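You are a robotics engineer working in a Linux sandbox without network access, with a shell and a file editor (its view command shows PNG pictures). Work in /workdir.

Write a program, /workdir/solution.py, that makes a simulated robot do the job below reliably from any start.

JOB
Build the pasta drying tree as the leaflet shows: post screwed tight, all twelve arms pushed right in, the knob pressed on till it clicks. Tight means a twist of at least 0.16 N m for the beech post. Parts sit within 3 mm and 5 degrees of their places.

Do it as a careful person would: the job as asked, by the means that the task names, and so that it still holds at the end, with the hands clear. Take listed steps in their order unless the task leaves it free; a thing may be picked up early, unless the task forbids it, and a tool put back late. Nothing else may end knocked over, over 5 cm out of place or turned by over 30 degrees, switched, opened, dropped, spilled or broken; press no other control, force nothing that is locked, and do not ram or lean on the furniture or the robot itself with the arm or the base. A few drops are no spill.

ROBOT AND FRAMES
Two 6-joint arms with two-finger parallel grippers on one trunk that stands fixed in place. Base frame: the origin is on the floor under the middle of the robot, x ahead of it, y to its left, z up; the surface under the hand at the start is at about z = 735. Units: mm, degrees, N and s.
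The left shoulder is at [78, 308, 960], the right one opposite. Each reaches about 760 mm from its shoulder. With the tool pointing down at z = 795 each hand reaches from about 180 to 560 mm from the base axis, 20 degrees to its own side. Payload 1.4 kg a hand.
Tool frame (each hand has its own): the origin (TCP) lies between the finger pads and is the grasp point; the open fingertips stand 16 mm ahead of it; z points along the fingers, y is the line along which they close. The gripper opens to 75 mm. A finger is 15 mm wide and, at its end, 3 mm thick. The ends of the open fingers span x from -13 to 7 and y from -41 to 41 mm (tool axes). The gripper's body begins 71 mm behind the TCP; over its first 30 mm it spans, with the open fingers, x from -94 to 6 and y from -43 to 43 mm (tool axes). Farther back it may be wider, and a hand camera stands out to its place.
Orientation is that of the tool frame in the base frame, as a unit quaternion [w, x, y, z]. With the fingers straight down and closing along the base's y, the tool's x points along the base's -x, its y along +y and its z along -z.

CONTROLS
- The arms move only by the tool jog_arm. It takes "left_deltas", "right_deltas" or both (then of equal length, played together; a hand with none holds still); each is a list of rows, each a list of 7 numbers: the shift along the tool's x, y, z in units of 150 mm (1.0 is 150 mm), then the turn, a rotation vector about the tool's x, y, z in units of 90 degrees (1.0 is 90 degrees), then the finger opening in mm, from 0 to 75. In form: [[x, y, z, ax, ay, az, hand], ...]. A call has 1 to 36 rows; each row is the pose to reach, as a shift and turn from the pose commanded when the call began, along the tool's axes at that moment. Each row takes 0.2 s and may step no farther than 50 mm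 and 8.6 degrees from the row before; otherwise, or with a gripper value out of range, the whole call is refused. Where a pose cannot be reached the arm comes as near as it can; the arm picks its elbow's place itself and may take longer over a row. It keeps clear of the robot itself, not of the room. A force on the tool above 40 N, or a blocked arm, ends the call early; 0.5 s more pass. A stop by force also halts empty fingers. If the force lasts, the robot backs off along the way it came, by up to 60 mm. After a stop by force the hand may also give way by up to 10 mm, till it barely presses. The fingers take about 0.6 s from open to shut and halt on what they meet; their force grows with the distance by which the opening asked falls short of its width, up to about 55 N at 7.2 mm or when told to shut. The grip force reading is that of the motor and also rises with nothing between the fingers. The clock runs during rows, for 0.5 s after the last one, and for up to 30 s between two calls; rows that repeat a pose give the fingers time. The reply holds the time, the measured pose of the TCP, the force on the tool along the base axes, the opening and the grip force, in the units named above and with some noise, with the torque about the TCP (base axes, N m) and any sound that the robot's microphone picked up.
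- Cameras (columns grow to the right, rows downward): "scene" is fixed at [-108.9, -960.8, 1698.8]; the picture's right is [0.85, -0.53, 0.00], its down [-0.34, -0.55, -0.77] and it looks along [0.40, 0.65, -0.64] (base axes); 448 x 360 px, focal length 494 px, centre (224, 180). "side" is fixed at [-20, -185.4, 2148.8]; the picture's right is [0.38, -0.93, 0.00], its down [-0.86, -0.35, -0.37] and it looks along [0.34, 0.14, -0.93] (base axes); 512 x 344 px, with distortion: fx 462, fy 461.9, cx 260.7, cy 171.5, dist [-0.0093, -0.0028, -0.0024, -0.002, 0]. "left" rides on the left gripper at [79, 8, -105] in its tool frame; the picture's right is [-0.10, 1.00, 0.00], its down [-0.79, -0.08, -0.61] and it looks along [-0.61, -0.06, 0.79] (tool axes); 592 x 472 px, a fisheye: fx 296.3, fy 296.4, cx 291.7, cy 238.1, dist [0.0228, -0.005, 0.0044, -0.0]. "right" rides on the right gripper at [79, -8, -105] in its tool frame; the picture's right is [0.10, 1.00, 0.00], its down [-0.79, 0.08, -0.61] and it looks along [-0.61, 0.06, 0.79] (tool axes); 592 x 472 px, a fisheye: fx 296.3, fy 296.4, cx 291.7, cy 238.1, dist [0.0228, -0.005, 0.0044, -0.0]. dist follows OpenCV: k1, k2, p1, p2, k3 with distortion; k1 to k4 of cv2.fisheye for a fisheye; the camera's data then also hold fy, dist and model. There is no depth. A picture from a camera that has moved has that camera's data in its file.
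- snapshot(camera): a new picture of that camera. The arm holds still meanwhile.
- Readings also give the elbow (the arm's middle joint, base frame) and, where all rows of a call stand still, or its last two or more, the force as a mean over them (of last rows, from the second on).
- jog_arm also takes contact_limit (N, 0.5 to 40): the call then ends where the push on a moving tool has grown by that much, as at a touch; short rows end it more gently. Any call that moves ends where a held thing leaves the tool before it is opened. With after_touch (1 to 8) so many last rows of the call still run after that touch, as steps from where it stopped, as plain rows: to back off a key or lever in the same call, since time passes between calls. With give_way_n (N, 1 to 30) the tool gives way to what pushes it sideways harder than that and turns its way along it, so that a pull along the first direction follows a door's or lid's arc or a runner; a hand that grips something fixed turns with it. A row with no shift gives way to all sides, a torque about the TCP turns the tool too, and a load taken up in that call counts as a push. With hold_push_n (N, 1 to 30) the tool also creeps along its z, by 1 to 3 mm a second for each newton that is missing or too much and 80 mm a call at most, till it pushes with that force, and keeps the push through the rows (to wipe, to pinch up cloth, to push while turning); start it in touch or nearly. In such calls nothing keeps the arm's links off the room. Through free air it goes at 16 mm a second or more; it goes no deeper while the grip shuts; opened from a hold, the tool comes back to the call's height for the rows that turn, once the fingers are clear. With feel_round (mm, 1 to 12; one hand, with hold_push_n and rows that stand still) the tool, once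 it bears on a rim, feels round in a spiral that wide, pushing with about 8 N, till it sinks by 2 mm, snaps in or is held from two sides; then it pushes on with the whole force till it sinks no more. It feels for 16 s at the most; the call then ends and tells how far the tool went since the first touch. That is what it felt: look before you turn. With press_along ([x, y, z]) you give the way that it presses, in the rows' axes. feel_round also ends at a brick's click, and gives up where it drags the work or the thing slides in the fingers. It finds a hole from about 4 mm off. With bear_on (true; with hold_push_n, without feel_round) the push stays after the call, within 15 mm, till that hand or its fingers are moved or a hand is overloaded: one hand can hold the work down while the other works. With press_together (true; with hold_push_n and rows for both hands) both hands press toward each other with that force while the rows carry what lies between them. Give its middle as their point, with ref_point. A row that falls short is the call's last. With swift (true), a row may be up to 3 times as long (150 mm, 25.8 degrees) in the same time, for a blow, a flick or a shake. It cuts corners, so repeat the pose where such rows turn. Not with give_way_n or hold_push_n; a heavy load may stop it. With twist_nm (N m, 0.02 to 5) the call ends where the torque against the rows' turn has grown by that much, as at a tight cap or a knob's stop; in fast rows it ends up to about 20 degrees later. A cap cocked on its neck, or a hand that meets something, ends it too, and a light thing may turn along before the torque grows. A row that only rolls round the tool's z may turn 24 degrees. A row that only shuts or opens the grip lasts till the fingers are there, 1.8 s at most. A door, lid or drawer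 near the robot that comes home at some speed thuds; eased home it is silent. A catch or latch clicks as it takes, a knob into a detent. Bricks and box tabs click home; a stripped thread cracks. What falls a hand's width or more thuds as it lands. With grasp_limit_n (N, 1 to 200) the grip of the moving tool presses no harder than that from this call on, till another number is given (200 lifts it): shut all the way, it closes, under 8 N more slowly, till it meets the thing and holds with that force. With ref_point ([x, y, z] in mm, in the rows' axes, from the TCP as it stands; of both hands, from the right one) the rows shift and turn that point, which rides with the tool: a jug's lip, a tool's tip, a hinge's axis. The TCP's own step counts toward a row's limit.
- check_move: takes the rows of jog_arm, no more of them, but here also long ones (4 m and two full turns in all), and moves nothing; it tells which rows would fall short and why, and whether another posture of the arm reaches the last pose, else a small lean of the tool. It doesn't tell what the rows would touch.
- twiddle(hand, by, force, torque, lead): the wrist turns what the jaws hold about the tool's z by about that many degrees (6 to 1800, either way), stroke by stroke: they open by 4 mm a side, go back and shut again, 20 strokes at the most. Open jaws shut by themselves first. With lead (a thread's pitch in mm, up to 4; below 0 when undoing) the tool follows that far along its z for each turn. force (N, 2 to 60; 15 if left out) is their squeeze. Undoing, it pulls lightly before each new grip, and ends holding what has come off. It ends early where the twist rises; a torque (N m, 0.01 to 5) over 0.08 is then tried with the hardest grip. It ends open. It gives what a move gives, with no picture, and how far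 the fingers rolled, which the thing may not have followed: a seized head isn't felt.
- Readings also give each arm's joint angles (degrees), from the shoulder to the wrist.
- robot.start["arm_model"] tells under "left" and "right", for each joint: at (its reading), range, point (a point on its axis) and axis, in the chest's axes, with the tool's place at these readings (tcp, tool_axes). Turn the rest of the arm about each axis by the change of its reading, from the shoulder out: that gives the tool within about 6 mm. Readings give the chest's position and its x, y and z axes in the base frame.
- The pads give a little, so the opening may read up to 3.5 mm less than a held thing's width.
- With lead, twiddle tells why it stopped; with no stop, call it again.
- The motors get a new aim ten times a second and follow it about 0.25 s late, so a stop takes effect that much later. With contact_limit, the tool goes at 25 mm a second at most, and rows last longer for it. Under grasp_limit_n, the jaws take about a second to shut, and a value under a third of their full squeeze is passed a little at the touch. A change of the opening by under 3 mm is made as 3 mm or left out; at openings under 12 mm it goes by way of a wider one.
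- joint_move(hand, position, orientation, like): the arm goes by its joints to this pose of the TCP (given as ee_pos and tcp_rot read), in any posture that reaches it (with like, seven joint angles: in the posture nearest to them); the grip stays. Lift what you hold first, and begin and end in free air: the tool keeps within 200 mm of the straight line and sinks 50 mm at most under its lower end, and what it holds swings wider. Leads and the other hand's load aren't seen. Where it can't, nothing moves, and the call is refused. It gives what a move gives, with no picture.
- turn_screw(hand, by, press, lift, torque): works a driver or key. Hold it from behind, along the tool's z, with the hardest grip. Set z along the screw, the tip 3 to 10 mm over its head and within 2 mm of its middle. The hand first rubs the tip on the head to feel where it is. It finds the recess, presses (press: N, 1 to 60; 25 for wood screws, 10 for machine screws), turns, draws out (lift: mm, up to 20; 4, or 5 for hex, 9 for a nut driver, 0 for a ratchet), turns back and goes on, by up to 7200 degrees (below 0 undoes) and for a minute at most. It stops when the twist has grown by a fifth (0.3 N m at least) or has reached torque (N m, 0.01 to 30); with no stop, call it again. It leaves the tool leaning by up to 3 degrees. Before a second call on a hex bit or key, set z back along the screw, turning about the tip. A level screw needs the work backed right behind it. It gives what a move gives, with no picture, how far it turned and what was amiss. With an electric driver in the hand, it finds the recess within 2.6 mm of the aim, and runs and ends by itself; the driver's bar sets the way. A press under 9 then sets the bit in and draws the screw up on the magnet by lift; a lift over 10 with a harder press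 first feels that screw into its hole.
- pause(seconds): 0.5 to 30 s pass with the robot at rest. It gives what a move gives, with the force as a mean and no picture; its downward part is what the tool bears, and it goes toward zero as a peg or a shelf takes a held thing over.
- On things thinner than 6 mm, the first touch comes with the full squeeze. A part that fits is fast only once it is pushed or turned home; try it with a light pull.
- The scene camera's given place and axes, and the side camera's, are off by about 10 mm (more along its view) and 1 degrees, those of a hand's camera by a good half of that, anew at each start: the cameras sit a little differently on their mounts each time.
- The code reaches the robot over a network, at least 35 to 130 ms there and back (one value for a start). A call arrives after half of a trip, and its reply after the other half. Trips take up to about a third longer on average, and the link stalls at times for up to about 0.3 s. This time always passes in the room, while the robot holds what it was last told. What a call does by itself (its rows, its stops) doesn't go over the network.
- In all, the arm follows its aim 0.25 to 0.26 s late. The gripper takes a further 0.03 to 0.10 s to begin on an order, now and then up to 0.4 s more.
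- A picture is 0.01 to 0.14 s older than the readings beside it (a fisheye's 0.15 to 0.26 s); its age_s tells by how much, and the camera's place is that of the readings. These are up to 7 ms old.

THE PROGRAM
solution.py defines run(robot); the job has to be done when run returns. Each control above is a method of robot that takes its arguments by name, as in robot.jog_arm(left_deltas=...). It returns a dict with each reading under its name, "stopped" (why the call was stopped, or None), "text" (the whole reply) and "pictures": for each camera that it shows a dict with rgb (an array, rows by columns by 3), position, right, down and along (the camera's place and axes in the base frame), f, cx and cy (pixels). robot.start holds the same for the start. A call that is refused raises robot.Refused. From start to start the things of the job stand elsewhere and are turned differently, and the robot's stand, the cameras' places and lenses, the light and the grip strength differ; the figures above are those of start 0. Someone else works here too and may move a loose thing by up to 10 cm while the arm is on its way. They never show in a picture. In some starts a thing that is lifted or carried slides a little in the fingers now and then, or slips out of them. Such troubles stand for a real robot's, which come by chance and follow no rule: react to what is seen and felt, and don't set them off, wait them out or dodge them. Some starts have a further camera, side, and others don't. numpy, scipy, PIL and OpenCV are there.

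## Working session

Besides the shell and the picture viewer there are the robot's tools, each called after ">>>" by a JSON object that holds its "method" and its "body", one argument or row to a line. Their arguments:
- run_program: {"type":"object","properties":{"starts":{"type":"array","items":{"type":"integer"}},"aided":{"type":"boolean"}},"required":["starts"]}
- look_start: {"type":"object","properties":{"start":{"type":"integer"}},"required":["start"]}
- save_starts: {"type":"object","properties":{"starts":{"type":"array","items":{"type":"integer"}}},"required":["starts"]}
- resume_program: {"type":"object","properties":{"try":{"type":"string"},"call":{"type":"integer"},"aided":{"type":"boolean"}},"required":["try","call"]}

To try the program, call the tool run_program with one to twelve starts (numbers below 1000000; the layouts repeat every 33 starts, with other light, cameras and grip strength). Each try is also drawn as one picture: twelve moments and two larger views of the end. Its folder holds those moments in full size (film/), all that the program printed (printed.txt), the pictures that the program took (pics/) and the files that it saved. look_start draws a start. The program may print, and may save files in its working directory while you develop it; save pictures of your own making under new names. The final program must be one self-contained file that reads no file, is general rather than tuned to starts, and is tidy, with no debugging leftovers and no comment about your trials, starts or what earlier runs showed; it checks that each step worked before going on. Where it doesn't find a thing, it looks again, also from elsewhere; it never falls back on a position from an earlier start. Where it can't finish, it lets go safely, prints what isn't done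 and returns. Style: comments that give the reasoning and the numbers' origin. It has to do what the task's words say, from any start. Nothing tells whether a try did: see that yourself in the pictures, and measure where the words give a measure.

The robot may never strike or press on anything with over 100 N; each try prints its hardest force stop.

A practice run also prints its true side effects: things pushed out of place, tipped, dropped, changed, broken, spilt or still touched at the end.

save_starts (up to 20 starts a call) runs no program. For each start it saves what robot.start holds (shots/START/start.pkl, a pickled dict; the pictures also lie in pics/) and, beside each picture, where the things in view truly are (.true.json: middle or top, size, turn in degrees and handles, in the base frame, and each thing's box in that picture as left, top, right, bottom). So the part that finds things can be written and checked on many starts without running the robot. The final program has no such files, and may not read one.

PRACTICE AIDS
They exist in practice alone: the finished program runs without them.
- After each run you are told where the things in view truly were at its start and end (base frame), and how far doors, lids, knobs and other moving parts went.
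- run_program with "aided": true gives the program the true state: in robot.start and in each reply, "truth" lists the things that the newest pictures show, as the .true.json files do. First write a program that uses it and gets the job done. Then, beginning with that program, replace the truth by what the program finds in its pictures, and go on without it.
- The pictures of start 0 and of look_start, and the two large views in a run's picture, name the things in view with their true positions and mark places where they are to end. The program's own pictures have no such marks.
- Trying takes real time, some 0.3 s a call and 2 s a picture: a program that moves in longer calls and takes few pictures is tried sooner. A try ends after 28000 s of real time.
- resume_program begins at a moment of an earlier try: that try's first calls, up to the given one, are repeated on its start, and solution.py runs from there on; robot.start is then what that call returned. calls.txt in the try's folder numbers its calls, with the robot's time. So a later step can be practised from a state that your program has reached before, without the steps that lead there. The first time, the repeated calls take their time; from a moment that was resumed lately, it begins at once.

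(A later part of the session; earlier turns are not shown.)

```bash
cd /workdir; W=190 ./lg.sh 016_start2 300 365 'play|fingers' | grep -vE "dowel n=[0-9]+ share=(0\.[89]|1\.0).*off \[-?[0-9]\.[0-9]? -?[0-9]\.[0-9]? -?[0-9]\.[0-9]?\]" | head -110
```

```text
[300] depths [48.44 18.51]
[304] TRUTH marbl[364,-46,752,148,0] dowel[318,80,916,-93,61] dowel[384,31,880,-105,2] dowel[419,12,856,-133,2] dowel[310,-103,856,46,2] dowel[347,-123,880,78,2] dowel[408,-174,903,109,16] b
[304] see l tree n=110 share=0.82 m=4 res=0.20 [0.01 0.26 0.61 0.09 -0.13 6.57 0.] off [1.3 -0.1 0.6]
[304] see l dowel n=42 share=0.27 m=7 res=0.11 [0.76 -1.86 0.85 0.9 0.32 0.2 -0.02] held off [2.9 7.5 -11.]
[304] see l dowel n=43 share=0.26 m=1 res=0.17 [0.45 -3.67 3.24 -0.42 -0.14 -0.12 0.01] held off [3. 5.9 -10.4]
[304] see l dowel n=51 share=0.28 m=14 res=0.25 [9.7 -34.61 6.46 -18.14 -5.95 -4.65 -0.1] held off [19.1 -27.4 -31.1]
[304] tip left [5.99 -7.29 45.23]
[305] see r tree n=93 share=0.93 m=3 res=0.16 [0.6 -0.83 -0.98 -0.31 -0.06 -0.01 0.03] off [1.5 -0.3 -0.8]
[305] see r dowel n=51 share=0.79 m=19 res=0.25 [1.16 -1.89 -1.65 -0.34 -0.1 -0.03 0.16] held off [2.9 -8.9 0.9]
[305] tip right [1.27 -8.13 46.75]
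[307] TRUTH marbl[364,-46,752,148,0] dowel[319,43,920,-89,61] dowel[384,31,880,-105,2] dowel[419,12,856,-133,2] dowel[310,-103,856,46,2] dowel[347,-123,880,78,2] dowel[408,-139,906,115,16] b
[307] see l tree n=130 share=0.83 m=2 res=0.21 [-0.23 0.13 -0.86 0.13 0.08 0.63 0.11] off [1.2 -0.1 -0.8]
[307] see l dowel n=47 share=0.29 m=13 res=0.17 [-1.79 2.76 -0.49 -0.71 -0.3 -0.15 0.04] held off [-0.5 12.3 -13.8]
[307] see l dowel n=48 share=0.35 m=2 res=0.29 [-2.79 4.88 1.51 -0.7 -0.32 -0.19 0.01] held off [-1.4 14.4 -11.8]
[307] see l dowel n=45 share=0.30 m=7 res=0.31 [6.83 -21.74 10.98 -15.62 -7.22 -4.39 -0.01] held off [14.7 -13.5 -23.5]
[307] tip left [-1.69 -0.32 11.54]
[308] see r tree n=119 share=0.93 m=5 res=0.21 [-1.4 1.07 -0.31 -0.02 -0.04 -1.1 -0.03] off [0. 0.9 -0.3]
[308] see r dowel n=53 share=0.59 m=13 res=0.12 [0.35 -0.82 -0.48 -0.15 -0.13 -0.2 -0.07] held off [3.5 -7.4 1.2]
[308] see r dowel n=57 share=0.72 m=17 res=0.15 [5.96 -12.43 2.02 -0.17 -0.08 -0.06 0.01] held off [9.3 -18.9 3.7]
[308] tip right [-1.43 1. 26.82]
[312] CHECKPOINT lined2
[315] depths [19.06 7.58]
[316] MISHAP Traceback (most recent call last):
[323] TRUTH marbl[354,-48,752,140,0] dowel[254,44,741,-148,23] dowel[385,25,880,-113,2] dowel[416,2,856,-141,2] dowel[291,-96,856,37,2] dowel[324,-121,880,68,2] dowel[310,-322,1039,-2,19] be
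[326] TRUTH marbl[354,-48,752,140,0] dowel[254,44,741,-148,23] dowel[385,25,880,-113,2] dowel[416,2,856,-141,2] dowel[291,-96,856,37,2] dowel[324,-121,880,68,2] dowel[450,-261,1032,-60,27] b
[329] TRUTH marbl[354,-48,752,140,0] dowel[254,44,741,-148,23] dowel[385,25,880,-113,2] dowel[416,2,856,-141,2] dowel[291,-96,856,37,2] dowel[324,-121,880,68,2] dowel[368,-116,1035,32,10] be
[332] TRUTH marbl[354,-48,752,140,0] dowel[254,44,741,-148,23] dowel[385,25,880,-113,2] dowel[416,2,856,-141,2] dowel[291,-96,856,37,2] dowel[324,-121,880,68,2] dowel[420,-335,1029,71,28] be
[333] foot 0.93 [354. -48. 0.]
[333] see l tree n=112 share=0.99 m=5 res=0.20 [1.53 0.26 -2.03 0.12 -0.23 3.48 0.04] off [1. -0. -2.]
[333] see r tree n=154 share=0.92 m=1 res=0.22 [0.96 0.31 0.25 0. -0.09 -0.09 0.08] off [0.9 -0.8 0.]
[333] see l tree n=185 share=0.89 m=1 res=0.22 [-0.64 0.39 -0.16 -0.07 -0.06 -0.14 0.02] off [-0.4 -0.3 -0.4]
[333] see r tree n=173 share=0.87 m=1 res=0.18 [0.31 0.15 -0.25 0.07 -0.03 0.15 0.09] off [0.2 -0.3 -0.6]
[333] see r tree n=51 share=0.94 m=0 res=0.19 [-0.51 0.48 -0.28 -0.02 -0. 0.09 -0.02] off [-0.5 0.1 -0.7]
[333] see l dowel n=64 share=0.71 m=7 res=0.15 [5.36 6.41 -0.46 -1.81 -0.97 3.53 -0.02] off [-51.5 4.7 24.9]
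[333] see r knob n=28 share=0.93 m=1 res=0.16 [-1.09 0.51 0.01 -0.44 -0.08 -0.01 0.05] off [-2. -1.4 1.]
[333] see r dowel n=32 share=0.00 m=0 res=0.00 [0. 0. 0. 0. 0. 0. 0.] off [-52.3 4. 25.2]
[333] see r knob n=25 share=0.95 m=1 res=0.15 [0.29 0.84 -0.4 0.09 -0.21 0.03 -0.06] off [-0.9 -0.7 0.6]
[333] see l knob n=26 share=0.96 m=0 res=0.13 [-1.46 -0.26 0.45 -0.01 -0.02 -0.06 -0.02] off [-2.2 -1.7 0.8]
[333] see l dowel n=64 share=0.40 m=1 res=0.12 [1.27 -0.85 -0.46 -0.19 -0.17 -0.01 -0.09] off [-51.2 3.1 24.4]
[333] see r dowel n=50 share=0.00 m=0 res=0.00 [0. 0. 0. 0. 0. 0. 0.] off [-52.2 4. 25.2]
[333] see r knob n=20 share=0.80 m=1 res=0.12 [-0.36 -0.15 0.3 0.04 0.01 0.02 0.1] off [-1.5 -1.7 0.7]
[333] CHECKPOINT fit_level2
[335] TRUTH marbl[354,-48,752,140,0] dowel[254,44,741,-148,23] dowel[385,25,880,-113,2] dowel[416,2,856,-141,2] dowel[291,-96,856,37,2] dowel[324,-121,880,68,2] dowel[420,-336,1029,71,28] be
[335] see l dowel n=65 share=0.22 m=3 res=0.34 [0.69 -0.99 -0.39 -0.36 -0.08 0.74 0.01] off [-52.5 2.5 24.3]
[335] see l knob n=27 share=0.91 m=2 res=0.12 [2.81 0.08 0.41 0.03 -0.08 0.2 -0.13] off [1.5 -1.5 0.9]
[335] see l tree n=187 share=0.94 m=2 res=0.22 [0.75 0.52 0.82 -0.01 -0.13 -0.07 -0.02] off [0.4 0.2 0.4]
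[335] MISHAP ()
[339] TRUTH marbl[354,-48,752,140,0] dowel[254,44,741,-148,23] dowel[385,25,880,-113,2] dowel[416,2,856,-141,2] dowel[291,-96,856,37,2] dowel[324,-121,880,68,2] dowel[312,-315,1037,-3,22] be
[342] TRUTH marbl[354,-48,752,140,0] dowel[254,44,741,-148,23] dowel[385,25,880,-113,2] dowel[416,2,856,-141,2] dowel[291,-96,856,37,2] dowel[324,-121,880,68,2] dowel[450,-263,1031,-59,26] b
[345] TRUTH marbl[354,-48,752,140,0] dowel[254,44,741,-148,23] dowel[385,25,880,-113,2] dowel[416,2,856,-141,2] dowel[291,-96,856,37,2] dowel[324,-121,880,68,2] dowel[367,-113,1032,31,10] be
[348] TRUTH marbl[354,-48,752,140,0] dowel[254,44,741,-148,23] dowel[385,25,880,-113,2] dowel[416,2,856,-141,2] dowel[291,-96,856,37,2] dowel[324,-121,880,68,2] dowel[420,-335,1026,70,28] be
[349] foot 0.93 [354. -48. 0.]
[349] see l tree n=115 share=0.97 m=2 res=0.18 [0.77 0.04 -1.27 0.07 -0.18 0.94 0.] off [0.4 -0.1 -1.6]
[349] see r tree n=155 share=0.90 m=0 res=0.23 [0.33 -0.35 -0.06 -0. 0. -0.13 0.04] off [0. -1.1 -0.5]
[349] see l tree n=182 share=0.94 m=1 res=0.18 [-0.51 0.83 -0.2 -0.02 0.05 0. -0.01] off [-0.5 -0.1 -0.7]
[349] see r tree n=174 share=0.84 m=2 res=0.23 [0.22 -0.12 0.13 0.08 0.1 0.11 0.07] off [0.2 -0.7 -0.4]
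[349] see r tree n=50 share=0.94 m=1 res=0.18 [-0.91 0.88 0.01 0.04 0.03 0.1 -0.02] off [-0.7 0.1 -0.5]
[349] see l dowel n=64 share=0.70 m=1 res=0.16 [0.78 -0.16 1.21 -0.93 -0.49 0.03 -0.05] off [-51.4 3.7 25.1]
[349] see r knob n=29 share=0.92 m=1 res=0.09 [-0.67 -0.51 0.29 -0.53 0.58 -0.23 0.09] off [-1.7 -1.8 0.6]
[349] see r dowel n=34 share=0.00 m=0 res=0.00 [0. 0. 0. 0. 0. 0. 0.] off [-51.4 3.5 25.2]
[349] see r knob n=25 share=0.95 m=0 res=0.18 [-0.46 0.58 -0.07 0.19 -0.06 -0.09 -0.01] off [-1.4 -1. 0.4]
[349] see l knob n=26 share=0.96 m=0 res=0.11 [-1.51 0.24 -0.22 0.1 -0.03 -0.14 -0.03] off [-2.3 -1.4 -0.2]
[349] see l dowel n=63 share=0.45 m=5 res=0.11 [1.86 -3.1 -0.43 -0.52 -0.95 -0.37 -0.11] off [-49.1 0.2 23.8]
[349] see r dowel n=51 share=0.00 m=0 res=0.00 [0. 0. 0. 0. 0. 0. 0.] off [-51.7 3. 25.4]
[349] see r knob n=19 share=0.93 m=1 res=0.26 [-0.35 -0.04 0.49 -0.3 -0.02 0.03 0.12] off [-1.5 -1.5 0.5]
[349] CHECKPOINT fit_level2
[351] see l dowel n=63 share=0.17 m=3 res=0.44 [1.98 -2.3 -2.17 -0.61 -0.11 0.63 -0.04] off [-50.5 0.3 22.4]
[351] see l knob n=27 share=0.92 m=2 res=0.16 [3.75 -0.17 1.17 -0.04 -0.14 0.23 -0.11] off [2.4 -1.5 1.4]
[351] see l tree n=188 share=0.93 m=2 res=0.20 [0.61 0.71 0.48 0.02 0. 0.24 -0.04] off [0.6 0.2 -0.]
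[351] MISHAP ()
[355] TRUTH marbl[354,-48,752,140,0] dowel[254,44,741,-148,23] dowel[385,25,880,-113,2] dowel[416,2,856,-141,2] dowel[291,-96,856,37,2] dowel[324,-121,880,68,2] dowel[308,-324,1035,1,22] bee
[358] TRUTH marbl[354,-48,752,140,0] dowel[254,44,741,-148,23] dowel[385,25,880,-113,2] dowel[416,2,856,-141,2] dowel[291,-96,856,37,2] dowel[324,-121,880,68,2] dowel[447,-259,1023,-57,24] b
[359] TRUTH marbl[354,-48,752,140,0] dowel[254,44,741,-148,23] dowel[385,25,880,-113,2] dowel[416,2,856,-141,2] dowel[291,-96,856,37,2] dowel[324,-121,880,68,2] dowel[447,-259,1023,-56,24] b
[361] TRUTH marbl[354,-48,752,140,0] dowel[254,44,741,-148,23] dowel[385,25,880,-113,2] dowel[416,2,856,-141,2] dowel[291,-96,856,37,2] dowel[324,-121,880,68,2] dowel[364,-110,1029,32,11] be
[364] TRUTH marbl[354,-48,752,140,0] dowel[254,44,741,-148,23] dowel[385,25,880,-113,2] dowel[416,2,856,-141,2] dowel[291,-96,856,37,2] dowel[324,-121,880,68,2] dowel[421,-345,1026,67,28] be
[365] foot 0.93 [354. -48. 0.]
[365] see l tree n=99 share=0.99 m=2 res=0.20 [0.4 1.01 -1.55 0.09 -0.1 1.55 -0.02] off [0.4 0.7 -2.]
[365] see r tree n=158 share=0.87 m=1 res=0.20 [0.29 -0.89 0.21 -0.02 0.04 -0.2 0.05] off [0.5 -0.9 -0.4]
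[365] see l tree n=186 share=0.93 m=1 res=0.21 [-0.79 0.59 0.06 -0.04 -0.01 -0.15 -0.03] off [-0.5 -0. -0.5]
[365] see r tree n=174 share=0.81 m=1 res=0.19 [-0.23 0.29 0.36 0.11 0.07 0.17 0.08] off [-0.2 -0.1 -0.2]
[365] see l tree n=32 share=0.96 m=0 res=0.10 [-1.1 -0.15 0.08 -0.03 0.1 -0.03 0.] off [-0.9 -0.4 -0.4]
[365] see r tree n=56 share=0.93 m=0 res=0.23 [-0.67 0.73 0.03 0.04 0.05 0.06 0.] off [-0.6 0.3 -0.5]
[365] see l dowel n=64 share=0.74 m=1 res=0.17 [1.21 0.03 0.61 -0.8 -0.43 0.28 -0.07] off [-50.8 2.8 24.8]
[365] see r knob n=28 share=0.89 m=0 res=0.10 [-0.1 -0.77 0.14 -0.04 0.27 -0.07 0.02] off [-1.3 -2.1 0.3]
[365] see r dowel n=38 share=0.00 m=0 res=0.00 [0. 0. 0. 0. 0. 0. 0.] off [-50.7 2.1 25.3]
[365] see r knob n=27 share=0.88 m=0 res=0.17 [0.45 0.5 -0.13 0.05 -0.31 0.04 -0.01] off [-0.8 -1.1 0.1]
[365] see l knob n=26 share=0.96 m=0 res=0.14 [-0.66 -0.14 0.3 0.02 -0.06 -0.01 -0.04] off [-1.7 -1.7 0.3]
[365] see l dowel n=63 share=0.45 m=23 res=0.38 [2.41 -3.51 -1.45 0.04 -2.55 -0.82 -0.11] off [-47.4 -1.2 22.5]
[365] see r dowel n=51 share=0.00 m=0 res=0.00 [0. 0. 0. 0. 0. 0. 0.] off [-51. 1.6 25.6]
[365] see r knob n=18 share=0.92 m=1 res=0.17 [0.09 0.45 0.14 0.1 0.02 0.03 0.08] off [-1.4 -1. 0.2]
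[365] CHECKPOINT fit_level2
```

```bash
cd /workdir; grep -n "loosen(" src/*.py | grep -v "def loosen" | cut -c1-170; cat sub.py; sed -n 1,205p src/p1_base.py
```

```text
src/p2_vision.py:369:        self.loosen(thing, spread)
src/p2_vision.py:487:            self.loosen(thing, thing.freedom * (1 + norm(change[:3]) + norm(change[3:6])))
src/p4_job.py:61:            self.loosen(thing, thing.freedom * [1, 1, 1, 0.5, 0.5, 0.5])
src/p4_job.py:80:                self.loosen(thing, [1, 0, 1, 0, 0.7, 0], arm.tool()[:3, :3])
src/p4_job.py:96:            self.loosen(thing, [slide, 0, slide, 0, slide, 0], thing.holder.tool()[:3, :3])
src/p5_post.py:77:                self.loosen(self.dowels[-1], [0, 0, 5, 0, 0, 0], self.dowels[-1].pose[:3, :3])
src/p5_post.py:92:        self.loosen(post, [0, 0, 2, 0, 0, 3], pose[:3, :3])
src/p5_post.py:136:        self.loosen(tree, [0, 0, 0, 0, 0, 4])
src/p5_post.py:169:            self.loosen(thing, 3 * thing.freedom)
src/p5_post.py:272:        self.loosen(thing, [1, 0.5, 1, 0.5, 1, 0.5], arm.tool()[:3, :3])
src/p6_arms.py:90:            self.loosen(self.held(arm)[0], [0.5, 0, 0.5, 0, 0.4, 0], arm.tool()[:3, :3])
src/p6_arms.py:141:        self.loosen(self.tree, flat(6, 3))
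src/p6_arms.py:166:        self.loosen(dowel, [0, 0, 3, 2, 2, 0], dowel.pose[:3, :3])
src/p6_arms.py:185:            self.loosen(tree, flat(2, 1.5))
src/p6_arms.py:194:        self.loosen(tree, flat(2, 1.5))
src/p6_arms.py:249:        self.loosen(tree, flat(1, 1))
def sub(f,a,b,n=1):
    f='/workdir/src/'+{1:'p1_base',2:'p2_vision',3:'p3_motion',4:'p4_job',5:'p5_post',6:'p6_arms'}[f]+'.py' if isinstance(f,int) else f
    s=open(f).read(); assert s.count(a)==n,(f,a,s.count(a))
    open(f,'w').write(s.replace(a,b))
"""Builds the pasta drying tree: post onto the foot, twelve arms level by level, then the knob.

The arms' readings are off by several degrees, so everything is measured with the hand cameras.
One Kalman filter holds the errors of both arms and the poses of the parts; each picture updates
it through the outlines of the parts' known shapes. Moves are planned in true space and turned
into the readings that get there. Units: mm, degrees, N.
"""
from collections import namedtuple

import cv2
import numpy as np
from scipy.spatial.distance import cdist
from scipy.spatial.transform import Rotation

# Sizes of the kit, as the hand cameras measure them.
TABLE = 735.0                                   # height of the table top (task text)
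FOOT_R, FOOT_RIM, FOOT_H = 75.0, 20.0, 24.0     # its top rises a little from the rim inwards
STUD_R, STUD_H = 4.0, 11.0
POST_R, POST_H, SPIGOT_R, SPIGOT_H = 22.0, 240.0, 5.0, 10.0
HOLE_Z = 100.0 + 24.0 * np.arange(6)            # six levels of two opposite holes ...
HOLE_TURN = 30.0                                # ... each turned this much from the one below
HOLE_DEPTH = 18.0
THREAD_PITCH = 3.0
DOWEL_R, DOWEL_L = 6.0, 150.0
RACK_PITCH, RACK_H = 38.0, 22.0                 # the arms lie half sunk in their racks
BALL_R, BALL_Z, COLLAR_R, COLLAR_H = 16.0, 29.0, 15.0, 12.0
BEVEL = 1.5                                     # all rims are chamfered

X, Y, Z = np.eye(3)
RAD = np.pi / 180


class Mishap(Exception):
    """A step did not work; the message says how."""


# ---------------------------------------------------------------- geometry

def norm(v):
    return np.linalg.norm(v, axis=-1)


def unit(v):
    v = np.asarray(v, float)
    return v / (norm(v)[..., None] + 1e-12)


def dot(a, b):
    return (a * b).sum(-1)


def wrap(angle, period=360.0):
    return (angle + period / 2) % period - period / 2


def ramp(value, zero, one):
    return np.clip((value - zero) / (one - zero), 0, 1)


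def heading(angle):
    """Level unit vector(s) at this azimuth."""
    a = np.asarray(angle) * RAD
    return np.stack([np.cos(a), np.sin(a), 0 * a], -1)


def azimuth(v):
    return np.arctan2(v[..., 1], v[..., 0]) / RAD


def between(a, b):
    return np.arccos(np.clip(dot(unit(a), unit(b)), -1, 1)) / RAD


def spin(axis, angle):
    """Rotation matrices about coordinate axis 0, 1 or 2."""
    a = np.asarray(angle, float) * RAD
    i, j = (axis + 1) % 3, (axis + 2) % 3
    R = np.zeros(a.shape + (3, 3))
    R[..., axis, axis] = 1
    R[..., i, i] = R[..., j, j] = np.cos(a)
    R[..., j, i], R[..., i, j] = np.sin(a), -np.sin(a)
    return R


def rot(vector):
    return cv2.Rodrigues(np.asarray(vector, float) * RAD)[0]


def rotvec(R):
    return Rotation.from_matrix(R).as_rotvec() / RAD


def frame(R=np.eye(3), p=(0, 0, 0)):
    R, p = np.asarray(R, float), np.asarray(p, float)
    T = np.zeros(np.broadcast_shapes(R.shape[:-2], p.shape[:-1]) + (4, 4))
    T[..., :3, :3], T[..., :3, 3], T[..., 3, 3] = R, p, 1
    return T


def along(z, p=(0, 0, 0), x=Z):
    """Frame at p with this z axis, its x axis as near to x as can be."""
    z = unit(z)
    y = np.cross(z, x)
    y = unit(y if norm(y) > 1e-3 else np.cross(z, np.roll(x, 1)))
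    return frame(np.column_stack([np.cross(y, z), y, z]), p)


def place(T):
    return T[..., :3, 3]


def inv(T):
    return np.linalg.inv(T)


def carry(T, points):
    return np.asarray(points) @ np.swapaxes(T[..., :3, :3], -1, -2) + (
        place(T) if T.ndim == 2 else place(T)[..., None, :])


def shifted(T, by):
    return frame(T[..., :3, :3], place(T) + by)


def nudged(T, twist):
    """T shifted by twist[:3] and turned about its own origin by twist[3:]."""
    return frame(rot(twist[3:6]) @ T[:3, :3], place(T) + twist[:3])


def swung(T, centre, vector):
    """T turned about a point."""
    return frame(rot(vector), centre) @ shifted(T, -np.asarray(centre))


def gap(A, B):
    """The twist that nudges A to B."""
    return np.r_[place(B) - place(A), rotvec(B[:3, :3] @ A[:3, :3].T)]


def to_segment(points, a, b):
    t = np.clip((points - a) @ (b - a) / (dot(b - a, b - a) + 1e-9), 0, 1)
    return norm(points - a - t[..., None] * (b - a))


# ---------------------------------------------------------------- arm model

# Link sizes and joint ranges from robot.start["arm_model"]; the two arms are mirror images.
SHOULDER = np.array([60.0, 300.0, 960.0])       # on the first (upright) axis, level with the second
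SHOULDER_OUT, UPPER_ARM, WRIST_LINK = 20.0, 264.0, 74.0
FOREARM = np.array([245.0, 0.0, 60.0])
WRIST = np.array([-44.0, 0.0, -166.3])          # where the last two axes cross, in the tool frame
LOWEST = np.array([-148.0, -88, 2, -88, 2, -118])
HIGHEST = np.array([173.0, 118, 175, 88, 178, 118])
TOOL_DOWN = np.diag([-1.0, 1, -1])


def chain(side, q):
    """Tool pose, a point on each joint axis and the axes; side is +1 (left) or -1 (right)."""
    q = np.asarray(q, float)
    yaw = spin(2, -side * q[..., 0])
    upper, fore, link = (yaw @ spin(1, a) for a in
                         (q[..., 1], q[..., 1] + q[..., 2] - 90, q[..., 1:4].sum(-1) - 180))
    hand = link @ spin(0, side * (q[..., 4] - 90))
    R = hand @ spin(2, side * q[..., 5]) @ TOOL_DOWN
    base = SHOULDER * [1, side, 1] + 0 * yaw[..., 0]
    shoulder = base + SHOULDER_OUT * yaw[..., 0]
    elbow = shoulder + UPPER_ARM * upper[..., 2]
    knuckle = elbow + fore @ FOREARM
    wrist = knuckle - WRIST_LINK * link[..., 2]
    points = np.stack([base, shoulder, elbow, knuckle, wrist, wrist], -2)
    axes = np.stack([-side * yaw[..., 2]] + 3 * [yaw[..., 1]]
                    + [side * link[..., 0], side * hand[..., 2]], -2)
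    return frame(R, wrist - R @ WRIST), points, axes


def joints_for(side, T):
    """Inverse of chain. Out of reach, the elbow angle comes out far beyond its range."""
    wrist = place(T) + T[..., :3, :3] @ WRIST - SHOULDER * [1, side, 1]
    yaw = azimuth(wrist)
    M = spin(2, -yaw) @ T[..., :3, :3] @ TOOL_DOWN
    pitch = np.arctan2(M[..., 0, 2], M[..., 2, 2])
    out = norm(wrist[..., :2]) - SHOULDER_OUT + WRIST_LINK * np.sin(pitch)
    up = wrist[..., 2] + WRIST_LINK * np.cos(pitch)
    fore = norm(FOREARM)
    cosine = (out ** 2 + up ** 2 - UPPER_ARM ** 2 - fore ** 2) / (2 * UPPER_ARM * fore)
    bend = np.arccos(np.clip(cosine, -1, 1))
    lean = np.arctan2(out, up) - np.arctan2(fore * np.sin(bend), UPPER_ARM + fore * np.cos(bend))
    j2, j3 = lean / RAD, (bend + np.arctan2(FOREARM[2], FOREARM[0])) / RAD
    return np.stack([-side * yaw, j2, np.where(cosine > 1, -90, j3), wrap(pitch / RAD + 180 - j2 - j3),
                     90 - side * np.arcsin(np.clip(M[..., 1, 2], -1, 1)) / RAD,
                     side * np.arctan2(M[..., 1, 0], M[..., 1, 1]) / RAD], -1)


def leeway(q):
    """Degrees left to the nearest joint stop. The elbow is straight at 14, so it counts from 20."""
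    return np.minimum(np.minimum(q - LOWEST, HIGHEST - q).min(-1), q[..., 2] - 20)


def weight_torques(tool, points, axes, load=0.0):
    """Gravity's torque (N m) at the joints, from rough link masses and a load in kg."""
    masses = [(1.3, points[1:3].mean(0), 2), (1.0, points[2:4].mean(0), 3),
              (0.45, 0.3 * points[3] + 0.7 * points[4], 4), (0.4, points[5], 5),
              (0.7, carry(tool, [-35, 0, -85]), 6), (load, place(tool), 5)]
    return sum(dot(axes, np.cross(at - points, -9.81e-3 * kg * Z)) * (np.arange(6) < carried_by)
               for kg, at, carried_by in masses)
```

```bash
cd /workdir; cat > /tmp/ed1.py <<'EOF'
from sub import sub
# --- loosen about a pose
sub(2,'''    def loosen(self, thing, spread, axes=np.eye(3)):
        """Allows for the thing having moved by about so much, along and about these axes."""
        if thing.holder:
            axes = thing.holder.tool()[:3, :3].T @ axes
        M = np.kron(np.eye(2), axes) * spread
''','''    def loosen(self, thing, spread, about=None):
        """Allows for the thing having moved by about so much, along and round the axes of a pose."""
        about = frame(p=place(thing.world())) if about is None else about
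        M = mover(inv(thing.holder.tool()) @ about if thing.holder else about, place(thing.pose)) * spread
''')
sub(4,'self.loosen(thing, [1, 0, 1, 0, 0.7, 0], arm.tool()[:3, :3])','self.loosen(thing, IN_THE_PADS, arm.tool())')
sub(5,'self.dowels[-1].pose[:3, :3])','self.dowels[-1].pose)')
sub(5,'[0, 0, 2, 0, 0, 3], pose[:3, :3])','[0, 0, 2, 0, 0, 3], pose)')
sub(5,'[1, 0.5, 1, 0.5, 1, 0.5], arm.tool()[:3, :3])','[1, 0.5, 1, 0.5, 1, 0.5], arm.tool())')
sub(6,'[0, 0, 3, 2, 2, 0], dowel.pose[:3, :3])','[0, 0, 3, 2, 2, 0], dowel.pose)')
sub(4,'''AROUND = np.arange(0, 360, 15)
''','''AROUND = np.arange(0, 360, 15)
IN_THE_PADS = np.array([1, 0, 1, 0, 1, 0])      # a held thing can slide along them, and turn between them
''')
# --- see = match + learn
sub(2,'''    def see(self, view, thing, least=0.5, doubt=True):
        """Fits a thing's outline to a picture and learns from it if at least that share fits.

        Returns the share that fits, or None where too little of the thing is in view.
        """
        arm, camera''','''    def match(self, view, thing):
        """Fits a thing's outline to a picture; None where too little of the thing is in view."""
        arm, camera''')
sub(2,'''        if pull @ change > SURPRISE:
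            # Rather than bend the arms' model to it, suppose that the thing has moved.
            if not (doubt and thing.solids and share > 0.6):
                return 0.0
            self.loosen(thing, thing.freedom * (1 + norm(change[:3]) + norm(change[3:6])))
            return self.see(view, thing, least, doubt=False)
        if share >= least and fits.sum() >= 10:
            K = self.P @ S.T
            self.P -= K @ damp @ H @ K.T
            self.P = (self.P + self.P.T) / 2
            self.correct(K @ pull)
        return share

''','''        K = self.P @ S.T
        return Fit(share * (fits.sum() >= 10), pull @ change > SURPRISE, change, K @ pull, self.P - K @ damp @ H @ K.T)

    def learn(self, fit):
        self.P = (fit.P + fit.P.T) / 2
        self.correct(fit.correction)

    def see(self, view, thing, doubt=True):
        """Learns from a thing's outline if half of it fits; returns the share that does, or None."""
        fit = self.match(view, thing)
        if fit and fit.surprising:
            # Rather than bend the arms' model to it, suppose that the thing has moved.
            if not (doubt and thing.solids and fit.share > 0.6):
                return 0.0
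            self.loosen(thing, thing.freedom * (1 + norm(fit.twist[:3]) + norm(fit.twist[3:6])))
            return self.see(view, thing, doubt=False)
        if fit and fit.share >= 0.5:
            self.learn(fit)
        return fit and fit.share

''')
sub(2,'''

def lever(axes, points, centre):''','''# How much of an outline fits a picture, how far off it was, and the filter's step and covariance by it.
Fit = namedtuple("Fit", "share surprising twist correction P")


def lever(axes, points, centre):''')
sub(4,'''    def see_held(self, view, thing):
        """Fits a held thing. It can slide between the pads, but only a good fit is believed for that."""
        before = self.P.copy()
        for slide, least in ((0, 0.6), (4, 0.7), (12, 0.8)):
            self.loosen(thing, [slide, 0, slide, 0, slide, 0], thing.holder.tool()[:3, :3])
            fit = self.see(view, thing, least, doubt=False)
            if (fit or 0) >= least:
                return True
            self.P = before.copy()
        return False
''','''    def see_held(self, view, thing, slides=(0, 3, 10)):
        """Fits a held thing. It may have slid by about these mm, but the farther, the better it has to fit."""
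        before, best = self.P.copy(), (0.6, None)
        for rung, slide in enumerate(slides):
            self.loosen(thing, slide * IN_THE_PADS, thing.holder.tool())
            fit = self.match(view, thing)
            self.P = before.copy()
            if fit and not fit.surprising and fit.share - 0.08 * rung >= best[0]:
                best = fit.share - 0.08 * rung, fit
            if best[0] > 0.85:
                break
        if best[1]:
            self.learn(best[1])
        return bool(best[1])
''')
# --- review
sub(5,'''        """Fits things to pictures taken before; for each, how well it fits the best of them."""
        best = np.zeros(len(things))
        for view in views:
            self.drift(view.arm, view.q)
            best = np.maximum(best, [self.see(view, thing, doubt=False) or 0 for thing in things])
        return best
''','''        """Fits things to pictures taken before; for each, how well it fits those that show it.

        From one side a thing may pass for another behind it, so the best fit counts only half.
        """
        fits = []
        for view in views:
            self.drift(view.arm, view.q)
            fits.append([self.see(view, thing, doubt=False) for thing in things])
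        shown = [[fit for fit in column if fit is not None] or [0] for column in zip(*fits)]
        dbg("review", [(t.name, np.array(column)) for t, column in zip(things, shown)])  #D
        return np.array([(max(column) + np.mean(column)) / 2 for column in shown])
''')
# --- the arms
s=open('src/p6_arms.py').read()
a=s.index('    def sight(self, arms):'); b=s.index('    def bear(self')
s=s[:a]+'''    def inspect(self, arms):
        """Sees how the dowels sit in the fingers, out at the side, where no beech is behind them."""
        self.rest(*arms)
        for arm in arms:
            dowel, = self.held(arm)
            slant = between(dowel.pose[:3, 2], inv(DOWEL_GRASPS[0])[:3, 2])
            if not self.see_held(self.picture(arm), dowel) or slant > 20:
                self.passing = dowel
                raise Mishap(f"the arm sits badly in the {arm.name} hand")

    def sight(self, arm):
        view, (fit,) = self.look(arm, self.tree)
        if (fit or 0) < 0.5:
            raise Mishap("the tree is not where it was")
        return view

    def line_up(self, arms):
        """Brings the dowels' tips to 12 mm before their holes; False if one may have slid on the way.

        Held low at first, they leave the holes in view.
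        """
        self.travel({arm: arm.reading_for(shifted(self.aim(arm, -45), -3 * Z)) for arm in arms})
        unmoved = [self.see_held(self.sight(arm), *self.held(arm), [0.4]) for arm in arms]
        self.glide({arm: self.aim(arm, -12) for arm in arms}, STEADY, relative=True)
        for arm in arms:
            self.sight(arm)
            dbg("tip", arm.name, self.tip(arm, self.held(arm)[0]), unmoved)  #D
        return all(unmoved)

'''+s[b:]
a=s.index('    def depths(self):'); b=s.index('    def press_home(self)')
s=s[:a]+'''    def depth(self, arm):
        dbg("tip", arm.name, self.tip(arm, self.held(arm)[0]))  #D
        return -self.tip(arm, self.held(arm)[0])[2]

    def enter(self, arms, aside):
        """Slides the dowels into their holes, aiming so far aside; one that meets the post is drawn back.

        A hole takes a tip from some 1.5 mm off, and friction holds the arm back by as much, so
        each small step towards it makes up for what the last one missed. Told 16 mm in, a blocked
        tip reads up to 7 mm deep by what yields.
        """
        self.bear(self.seats([arm for arm in self.arms if arm not in arms], HOLE_DEPTH), [0, 3])
        for depth in (-9, -6.5, -4.5, -3, -1.5):
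            self.glide({arm: shifted(self.aim(arm, depth), self.mouth(arm)[:3, :2] @ aside) for arm in arms},
                       GENTLE, relative=True)
            [self.depth(arm) for arm in arms]  #D
        going = arms
        for step, least in ((9.5, 3.5), (8, 10)):
            self.glide({arm: shifted(arm.tool(), -step * self.mouth(arm)[:3, 2]) for arm in going}, 3, relative=True)
            going = [arm for arm in going if self.depth(arm) > least]
        for arm in going:
            self.held(arm)[0].fast = True
        self.glide({arm: self.aim(arm, -15) for arm in arms if arm not in going})

'''+s[b:]
open('src/p6_arms.py','w').write(s)
sub(6,'''            depths = self.depths()
''','''            depths = np.array([self.depth(arm) for arm in self.arms])
''')
sub(6,'''        for _ in range(5):
            outside = [arm for arm in self.arms if not dowels[arm].fast]
            if outside:
                self.line_up(outside)
                checkpoint(self, f"lined{self.level}")  #D
                self.enter(outside)
''','''        for again in range(6):
            outside = [arm for arm in self.arms if not dowels[arm].fast]
            if again:
                self.inspect(outside)
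            if outside and (self.line_up(outside) or again):
                checkpoint(self, f"lined{self.level}")  #D
                self.enter(outside, 1.3 * (again > 1) * heading(90 * again)[:2])    # lest one error repeat itself
''')
sub(6,'''        """Frees the hands from whatever is fast or lost; what they still carry they keep, if it is needed."""
        for arm in self.arms:
            for thing in self.held(arm):
                now = thing.world()
''','''        """Frees the hands from the foot and what is lost; what they still carry they keep, if it is needed."""
        for arm in self.arms:
            for thing in self.held(arm):
                now, thing.fast = thing.world(), thing is self.foot
''')
sub(6,'30 * (now[:3, 2] if at_post else Z)','35 * (now[:3, 2] if at_post else Z)')
sub(3,'''# From the lag behind the told pose: degrees that each joint gives per N m, and that friction holds it back.
GIVE = np.array([0.17, 0.15, 0.33, 3.0, 3.6, 5.7])
STICTION = np.array([0.04, 0.15, 0.1, 0.2, 0.3, 0.3])
''','''GIVE = np.array([0.17, 0.15, 0.33, 3.0, 3.6, 5.7])      # degrees per N m, from each joint's lag under load
''')
sub('harness.py','''    def depths(self): return np.array([19,19])
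''','')
sub('harness.py','depths=depths,','depth=lambda s,a:19,see_held=lambda *a:True,')
EOF
python3 /tmp/ed1.py && grep -n "\.see(" src/*.py | cut -c1-150; sed -n '/def press_home/,/def turn_tree/p' src/p6_arms.py
```

```text
src/p2_vision.py:496:            return self.see(view, thing, doubt=False)
src/p2_vision.py:512:        return self.see(view, fingers)
src/p3_motion.py:309:        return view, [self.see(view, thing, doubt=thing is things[0]) for thing in things]
src/p5_post.py:50:            fits.append([self.see(view, thing, doubt=False) for thing in things])
src/p5_post.py:280:        self.see(view, base)
src/p6_arms.py:182:        fits = [fit or 0, self.see(view, dowel, doubt=False) or 0]
    def press_home(self):
        """Pushes both arms against the ends of their holes; False, and drawn back, if they do not end there.

        If the tree gives way, the sum of the depths still holds; what yields adds up to 8 mm to it.
        """
        for _ in range(3):
            seats = self.seats(self.arms, HOLE_DEPTH)
            self.bear(seats, [4, 9, 14, 14, 14])
            depths = np.array([self.depth(arm) for arm in self.arms])
            self.bear(seats, [8, 3, 3])
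            if depths.sum() > 2 * HOLE_DEPTH + 12:
                break
            if depths.sum() > 2 * HOLE_DEPTH and depths.min() > 12:
                return True
            self.play(self.feel(seats, 6, 3))
        for arm in self.arms:
            self.held(arm)[0].fast = False
        self.glide({arm: self.aim(arm, -40) for arm in self.arms})
        self.loosen(self.tree, flat(6, 3))
        return False

    def turn_tree(self):
```

```bash
cd /workdir; cat fakebot.py | head -70; cat hs.sh; ls -d runs/0*_start* | wc -l; du -sh runs; df -h /workdir | tail -1
```

```text
"""plans on recorded survey pictures with a perfect arm, to catch plain errors"""
from replay import *
import pickle
class Plain:
    class Refused(Exception): pass
    def __init__(s,g,d):
        s.g=g; s.start=json.loads(open(d+'/calls.jsonl').readline())['r']; s.start['pictures']={}; s.F=sorted(glob.glob(d+'/pics/*.png'))[4:12]; s.t=0; s.T={}; s.w={'left':75,'right':75}
        for h in s.w: w=s.start[h+'_tcp_rot']; s.T[h]=g['frame'](g['Rotation'].from_quat(w[1:]+w[:1]).as_matrix(),s.start[h+'_ee_pos'])
    def snapshot(s,camera):
        if not s.F: raise Done('no more pictures')
        f=s.F.pop(0); p=json.load(open(f[:-4]+'.json')); p['rgb']=np.array(Image.open(f).convert('RGB')); return dict(pictures={camera:p})
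    def jog_arm(s,**kw):
        g=s.g; r=dict(stopped=None)
        for h in s.w:
            if h+'_deltas' in kw:
                x=np.array(kw[h+'_deltas'][-1]); s.T[h]=s.T[h]@g['frame'](g['rot'](x[3:6]*90),x[:3]*150); s.w[h]=x[6]; n=len(kw[h+'_deltas'])
            q=g['Rotation'].from_matrix(s.T[h][:3,:3]).as_quat(); r.update({h+'_ee_pos':s.T[h][:3,3].tolist(),h+'_tcp_rot':[q[3],*q[:3]],h+'_gripper_width':s.w[h],h+'_force':[0,0,0],h+'_wrist_torque':[0,0,0]})
        s.t+=.2*n+.5; r['time_s']=s.t; return r
if __name__=='__main__':
    g=load(None); os.makedirs('/tmp/rp',exist_ok=True); os.chdir('/tmp/rp')
    for s in sys.argv[1:]:
        try: g['run'](Plain(g,f'/workdir/runs/007_start{s}'))
        except Done as e: pass
        os.system(f"echo {s}; grep -v '  see' dbg.txt | grep -E 'plan|route|Error' | cut -c1-200; tail -1 dbg.txt | cut -c1-150")
#!/bin/bash
cd /workdir; ./hh.sh ${EXP:-h1.py} ${@:-$(seq 0 32)} > /tmp/all.txt 2>&1
python3 - <<'E'
import re,collections
D=collections.defaultdict(dict)
for l in open('/tmp/all.txt'):
    m=re.match(r'\[(\d+)\] (WARN \w+|route short by) (\S+)(.*)',l)
    if m:
        k=m[2].split()[-1] if 'WARN' in m[2] else 'route'; v=float(m[3]); w=re.findall(r"'(\w+)'",m[4]); 
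        if k not in D[int(m[1])] or v<D[int(m[1])][k][0]: D[int(m[1])][k]=(round(v),'/'.join(w[1:]))
    m=re.match(r'(\d+) (FAIL.*|robot s .*)',l)
    if m: D[int(m[1])][m[2][:4]]=m[2].replace('robot s ','').replace('Mishap','')[:130]
    if 'Error' in l: print(l)
for s in sorted(D):
    if len(D[s])>1: print(s,*[f'{k}{v}' if isinstance(v,tuple) else v for k,v in D[s].items()])
print('times',[int(D[s]['robo'].split()[0]) for s in sorted(D) if 'robo' in D[s]])
E
62
566M	runs
/dev/vda        252G  2.5G   79G   4% /
```

```bash
cd /workdir; cat > t_review.py <<'EOF'
from fakebot import *
g=load(None); os.makedirs('/tmp/rp2',exist_ok=True); os.chdir('/tmp/rp2'); g['checkpoint']=lambda *a:None
J=g['Job']; rv=J.review
def review(self,views,*things):
    fits=[]
    for view in views:
        self.drift(view.arm,view.q); fits.append([self.see(view,t,doubt=False) for t in things])
    shown=[[f for f in c if f is not None] or [0] for c in zip(*fits)]
    for t,c in zip(things,shown):
        k=t.name; v=(max(c)+np.mean(c))/2
        if k not in LOW or v<LOW[k][0]: LOW[k]=(round(v,2),round(max(c),2),len(c))
    return np.array([(max(c)+np.mean(c))/2 for c in shown])
J.review=review
seen=set()
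for D in sorted(glob.glob('/workdir/runs/0*_start*'),reverse=True):
    s=int(D.split('start')[1])
    if s in seen or D[14:17]<'007' or D[14:17]=='012' or len(glob.glob(D+'/pics/*.png'))<12 or not os.path.exists(D+'/dbg.txt') or not open(D+'/dbg.txt').read(4).startswith(('[0]','[1]')): continue
    seen.add(s); LOW={}
    r=Plain(g,D); g['DBG']['robot']=r; job=J(r)
    try: job.survey(); ok=''
    except Exception as e: ok=repr(e)
    print(D[14:],LOW,ok,flush=True)
EOF
python3 build.py; time python3 t_review.py 2>&1 | tail -30
```

```text
016_start9 {'rack': (0.96, 0.97, 4), 'dowel': (0.98, 1.0, 4), 'foot': (0.95, 1.0, 8), 'post': (0.95, 1.0, 7), 'knob': (0.94, 0.97, 7)} 
016_start4 {'rack': (0.98, 0.99, 4), 'dowel': (0.98, 1.0, 3), 'foot': (0.99, 1.0, 6), 'post': (0.95, 0.99, 7), 'knob': (0.94, 0.98, 7)} 
016_start3 {'rack': (1.0, 1.0, 4), 'dowel': (0.98, 1.0, 5), 'foot': (0.91, 0.96, 6), 'post': (0.96, 0.98, 6), 'knob': (0.95, 0.96, 5)} 
016_start2 {'rack': (0.98, 0.98, 4), 'dowel': (0.98, 1.0, 2), 'foot': (0.96, 1.0, 7), 'post': (0.96, 0.98, 7), 'knob': (0.92, 0.95, 4)} 
016_start12 {'rack': (0.99, 1.0, 4), 'dowel': (0.99, 1.0, 4), 'foot': (0.98, 1.0, 6), 'post': (0.94, 0.97, 7), 'knob': (0.81, 0.92, 5)} 
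016_start11 {'rack': (1.0, 1.0, 4), 'dowel': (0.99, 1.0, 3), 'foot': (0.98, 1.0, 7), 'post': (0.97, 1.0, 5), 'knob': (0.95, 0.96, 4)} 
real	0m46.491s
user	0m47.353s
sys	0m1.973s
```

```bash
cd /workdir; time ./hs.sh 2>&1 | tail -30; cat replay.py | head -60; ls runs/016_start4/*.bin
```

```text
3 route(-2, '') 559 pics 118 cpu 7.0
4 route(-4, '') 436 pics 100 cpu 8.3
5 route(0, '') 450 pics 99 cpu 7.2
6 route(-4, '') 427 pics 98 cpu 5.6
7 route(-2, '') 514 pics 108 cpu 6.2
8 route(-6, '') 477 pics 103 cpu 6.2
9 route(-1, '') 412 pics 90 cpu 5.3
12 route(-8, '') 434 pics 97 cpu 6.0
18 route(-2, '') 412 pics 90 cpu 5.8
21 route(-4, '') 457 pics 100 cpu 6.4
25 route(-5, '') 436 pics 100 cpu 5.2
26 route(-1, '') 554 pics 118 cpu 7.2
30 route(-3, '') 462 pics 103 cpu 5.8
31 route(-1, '') 429 pics 97 cpu 4.6
times [421, 420, 442, 559, 436, 450, 427, 514, 477, 412, 431, 496, 434, 423, 553, 411, 412, 418, 412, 451, 417, 457, 431, 409, 429, 436, 554, 423, 480, 424, 462, 429, 444]
"""replay.py rundir [exp=..] [ck=..]: runs the current sources on a try's recorded replies (draws the fits into v/)"""
import sys,json,glob,subprocess,os,numpy as np,cv2
from PIL import Image
def load(d,extra=()):
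    f=f'/tmp/dev_sol{os.getpid()}.py'
    subprocess.run(['python3','/workdir/build.py','out='+f,*extra],check=True)
    g={'__name__':'sol'}; exec(compile(open(f).read(),f,'exec'),g); return g
class Done(BaseException): pass
class Fake:
    class Refused(Exception): pass
    def __init__(s,d,first=0,g=None):
        s.G=g
        s.L=[json.loads(l) for l in open(d+'/calls.jsonl')]; s.P={}
        for f in sorted(glob.glob(d+'/pics/*t.json')): s.P.setdefault(tuple(json.load(open(f))['position']),[]).append(f[:-5]+'.png')
        s.start=s.L[0]['r']; s.L=[l for l in s.L[1:] if l['n']>first]
    def __getattr__(s,name):
        if name.startswith('__'): raise AttributeError(name)
        def call(**kw):
            def sig(n,k): return (n,k.get('camera'),sorted(x for x in k if x!='swift'),[round(v[-1][6]/4) for x,v in sorted(k.items()) if 'deltas' in x])
            size=lambda k:max([len(v) for x,v in k.items() if 'deltas' in x],default=0)
            small=lambda k:0<size(k)<=3 and 'grasp_limit_n' not in k
            same=lambda l:sig(l['name'],l['kw'])==sig(name,kw) and abs(size(l['kw'])-size(kw))<=max(1,size(kw)//3)
            k=0
            while k<min(4,len(s.L)-1) and not same(s.L[k]) and small(s.L[k]['kw']): k+=1
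            if not s.L or not same(s.L[k]):
                if small(kw) and s.__dict__.get('last'): s.G['DBG']['n']-=1; return s.last
                if not s.L or s.L[0]['name']!=name or s.L[0]['kw'].get('camera')!=kw.get('camera'): raise Done(f'{name} vs {s.L[0]["name"] if s.L else None} at {s.L and s.L[0]["n"]}')
                k=0
            del s.L[:k]; s.G['DBG']['n']=s.L[0]['n']; r=s.L.pop(0)['r']
            if name=='jog_arm': s.last=r
            for c,p in r.get('pictures',{}).items():
                fs=s.P[tuple(p['position'])]; p['rgb']=np.array(Image.open(fs.pop(0) if len(fs)>1 else fs[0]).convert('RGB'))
            return r
        return call
def drawer(g,tag=''):
    D={}
    def draw(v,t,uv,fits):
        n=getattr(v,'n',None) or g['DBG']['n']; v.n=n
        if n not in D: D[n]=cv2.resize(v.rgb.astype(np.uint8),None,fx=2,fy=2,interpolation=cv2.INTER_CUBIC)
        for q,f in zip(uv,fits): cv2.circle(D[n],tuple((q*2+.5).round().astype(int)),1,(0,60,255) if f else (255,0,255),-1)
    g['DBG']['draw']=draw
    return lambda:[Image.fromarray(im).save(f'/workdir/v/r{tag}{n}.png') for n,im in D.items()]
if __name__=='__main__':
    d=os.path.abspath(glob.glob(sys.argv[1])[0]); g=load(d,sys.argv[2:]); os.makedirs('/tmp/rp',exist_ok=True); os.chdir('/tmp/rp'); save=drawer(g)
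    try: g['run'](Fake(d,g.get('FIRST_CALL',0),g))
    except Done as e: print('replay ended:',e)
    save()
runs/016_start4/ck_12_erect_post0.bin
runs/016_start4/ck_130_fit_level0.bin
runs/016_start4/ck_147_lined0.bin
runs/016_start4/ck_158_fit_level1.bin
runs/016_start4/ck_174_lined1.bin
runs/016_start4/ck_183_lined1.bin
runs/016_start4/ck_195_fit_level2.bin
runs/016_start4/ck_213_lined2.bin
runs/016_start4/ck_222_lined2.bin
runs/016_start4/ck_232_lined2.bin
runs/016_start4/ck_246_lined2.bin
runs/016_start4/ck_259_lined2.bin
runs/016_start4/ck_279_fit_level2.bin
runs/016_start4/ck_287_lined2.bin
runs/016_start4/ck_301_lined2.bin
runs/016_start4/ck_316_lined2.bin
runs/016_start4/ck_330_lined2.bin
runs/016_start4/ck_339_lined2.bin
runs/016_start4/ck_361_fit_level2.bin
runs/016_start4/ck_375_lined2.bin
runs/016_start4/ck_387_lined2.bin
runs/016_start4/ck_396_lined2.bin
runs/016_start4/ck_411_lined2.bin
runs/016_start4/ck_426_lined2.bin
runs/016_start4/ck_446_fit_level2.bin
runs/016_start4/ck_454_lined2.bin
runs/016_start4/ck_468_lined2.bin
runs/016_start4/ck_481_lined2.bin
runs/016_start4/ck_496_lined2.bin
runs/016_start4/ck_510_lined2.bin
runs/016_start4/ck_530_fit_level2.bin
runs/016_start4/ck_537_lined2.bin
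runs/016_start4/ck_553_lined2.bin
runs/016_start4/ck_568_lined2.bin
runs/016_start4/ck_583_lined2.bin
runs/016_start4/ck_598_lined2.bin
runs/016_start4/ck_618_fit_level2.bin
runs/016_start4/ck_626_lined2.bin
runs/016_start4/ck_640_lined2.bin
runs/016_start4/ck_653_lined2.bin
runs/016_start4/ck_667_lined2.bin
runs/016_start4/ck_681_lined2.bin
runs/016_start4/ck_71_screw_post0.bin
real	1m37.239s
user	2m50.177s
sys	0m7.310s
```

```bash
cd /workdir; for c in 130_fit_level0 195_fit_level2 12_erect_post0; do python3 replay.py runs/016_start4 exp=go.py ck=/workdir/runs/016_start4/ck_$c.bin; grep -vE "play|TRUTH" /tmp/rp/dbg.txt | grep -E "held|tip|Error|MISHAP|post" | cut -c1-170 | head -16; done; python3 build.py
```

```text
/workdir/runs/016_start4/ck_130_fit_level0.bin 130
replay ended: snapshot vs jog_arm at 152
[137]   see l dowel n=56 share=0.96 m=1 res=0.10 [ 0.5   0.12 -0.87 -0.01  0.08  0.03 -0.01] held off [0.9 0.4 0.2]
[138]   see r dowel n=52 share=0.92 m=1 res=0.17 [ 0.28 -0.21  0.68  0.02  0.16 -0.05  0.03] held off [ 1.5 -1.4 -0.4]
[140]   see l dowel n=56 share=0.85 m=1 res=0.13 [ 0.13 -0.43 -0.07 -0.08 -0.03 -0.02 -0.01] held off [ 0.7 -0.4 -0.7]
[141]   see r dowel n=54 share=0.82 m=0 res=0.12 [ 0.09  0.13  0.34  0.13  0.04 -0.02  0.02] held off [ 1.6 -2.4 -0.9]
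[143] tip left [-0.83  2.47 13.19] [True, True]
[144] tip right [ 1.97 -1.94 13.94] [True, True]
[145] tip left [ 1.31 -0.57  4.29]
[145] tip right [-1.53 -0.26  4.42]
[145] tip left [ 1.31 -0.57  4.29]
[145] tip right [-1.53 -0.26  4.42]
[145] tip left [ 1.31 -0.57  4.29]
[145] tip right [-1.53 -0.26  4.42]
[145] tip left [ 1.31 -0.57  4.29]
[145] tip right [-1.53 -0.26  4.42]
[145] tip left [ 1.31 -0.57  4.29]
[145] tip right [-1.53 -0.26  4.42]
/workdir/runs/016_start4/ck_195_fit_level2.bin 195
Trouble: the arm sits badly in the left hand.
replay ended: jog_arm vs snapshot at 221
[203]   see l dowel n=57 share=0.93 m=2 res=0.12 [ 1.03  0.36 -0.34 -0.01  0.09  0.11 -0.04] held off [0.1 1.8 0.8]
[204]   see r dowel n=52 share=0.87 m=1 res=0.16 [ 0.18 -0.11  0.59  0.02  0.12 -0.01  0.04] held off [ 0.6 -3.1 -0.2]
[206]   see l dowel n=57 share=0.73 m=0 res=0.14 [ 0.1   0.15 -0.01 -0.   -0.    0.04  0.02] held off [-0.7 -0.  -0.1]
[207]   see r dowel n=52 share=0.89 m=0 res=0.12 [-0.09 -0.07  0.27  0.09  0.03  0.05  0.03] held off [ 0.2 -3.2  0.6]
[209] tip left [ 0.78  4.31 15.52] [True, True]
[210] tip right [-1.01 -3.03 11.07] [True, True]
[211] tip left [ 1.04 -1.41  3.25]
[211] tip right [-0.96  0.63  4.61]
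[211] tip left [ 1.04 -1.41  3.25]
[211] tip right [-0.96  0.63  4.61]
[211] tip left [ 1.04 -1.41  3.25]
[211] tip right [-0.96  0.63  4.61]
[211] tip left [ 1.04 -1.41  3.25]
[211] tip right [-0.96  0.63  4.61]
[211] tip left [ 1.04 -1.41  3.25]
[211] tip right [-0.96  0.63  4.61]
/workdir/runs/016_start4/ck_12_erect_post0.bin 12
replay ended: snapshot vs jog_arm at 152
[12] CHECKPOINT erect_post0
[20]   see l knob n=70 share=0.89 m=8 res=0.12 [ 0.85 -0.63 -1.35  1.04  1.32  0.04 -0.06] held off [-0.2 -0.2 -0.1]
[27]   see r post n=82 share=0.49 m=5 res=0.17 [ 1.05 -1.11 -2.02 -0.31 -0.25 -0.02 -0.01] off [-0.1 -0.5 -1.9]
[31]   see r knob n=46 share=0.65 m=14 res=0.24 [-0.32  2.37  1.    3.03  0.06  0.06 -0.12] held off [-0.1  2.8 -0.3]
[31]   see r knob n=47 share=0.64 m=5 res=0.23 [-0.55  4.    1.35  4.69  0.09  0.13 -0.03] held off [-0.3  4.4 -0.6]
[31]   see r knob n=46 share=0.65 m=2 res=0.25 [-0.55  4.06  1.38  4.76  0.09  0.12 -0.01] held off [-0.3  4.5 -0.6]
[35] post plan 56.85 ('left', (155, 5.0, 100))
[39]   see l post n=128 share=0.87 m=7 res=0.22 [-1.15  2.43  1.39  0.28  0.7   0.05 -0.11] off [-2.4  3.2 -0.7]
[44]   see l post n=94 share=0.73 m=3 res=0.17 [ 0.05 -0.93 -0.98 -0.36 -0.05  0.2  -0.09] held off [-1.   1.1  1. ]
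[44]   see l post n=94 share=0.73 m=3 res=0.16 [ 0.05 -0.94 -1.   -0.37 -0.05  0.2  -0.09] held off [-1.   1.1  1. ]
[44]   see l post n=94 share=0.73 m=3 res=0.18 [ 0.05 -0.94 -1.   -0.36 -0.05  0.2  -0.1 ] held off [-1.   1.1  1. ]
[57]   see l post n=67 share=0.49 m=9 res=0.17 [ 0.58 -0.16  1.55 -0.02 -0.35  0.04 -0.3 ] held off [ 0.4  0.5 -0.6]
[57]   see l post n=75 share=0.48 m=13 res=0.31 [-2.59 -0.13  1.29  0.03  1.6  -0.39 -0.4 ] held off [ 1.5  0.4 -1. ]
[57]   see l post n=75 share=0.48 m=13 res=0.33 [-2.6  -0.14  1.29  0.03  1.6  -0.39 -0.4 ] held off [ 1.5  0.4 -1. ]
[59]   see r post n=64 share=0.86 m=5 res=0.18 [-2.8  -1.78  1.07 -0.2   0.12 -0.49  0.06] held off [-1.5 -1.6 -2.2]
[59] post off [ 6.89 -0.51 -7.79 -0.97 -0.95  0.01]
```

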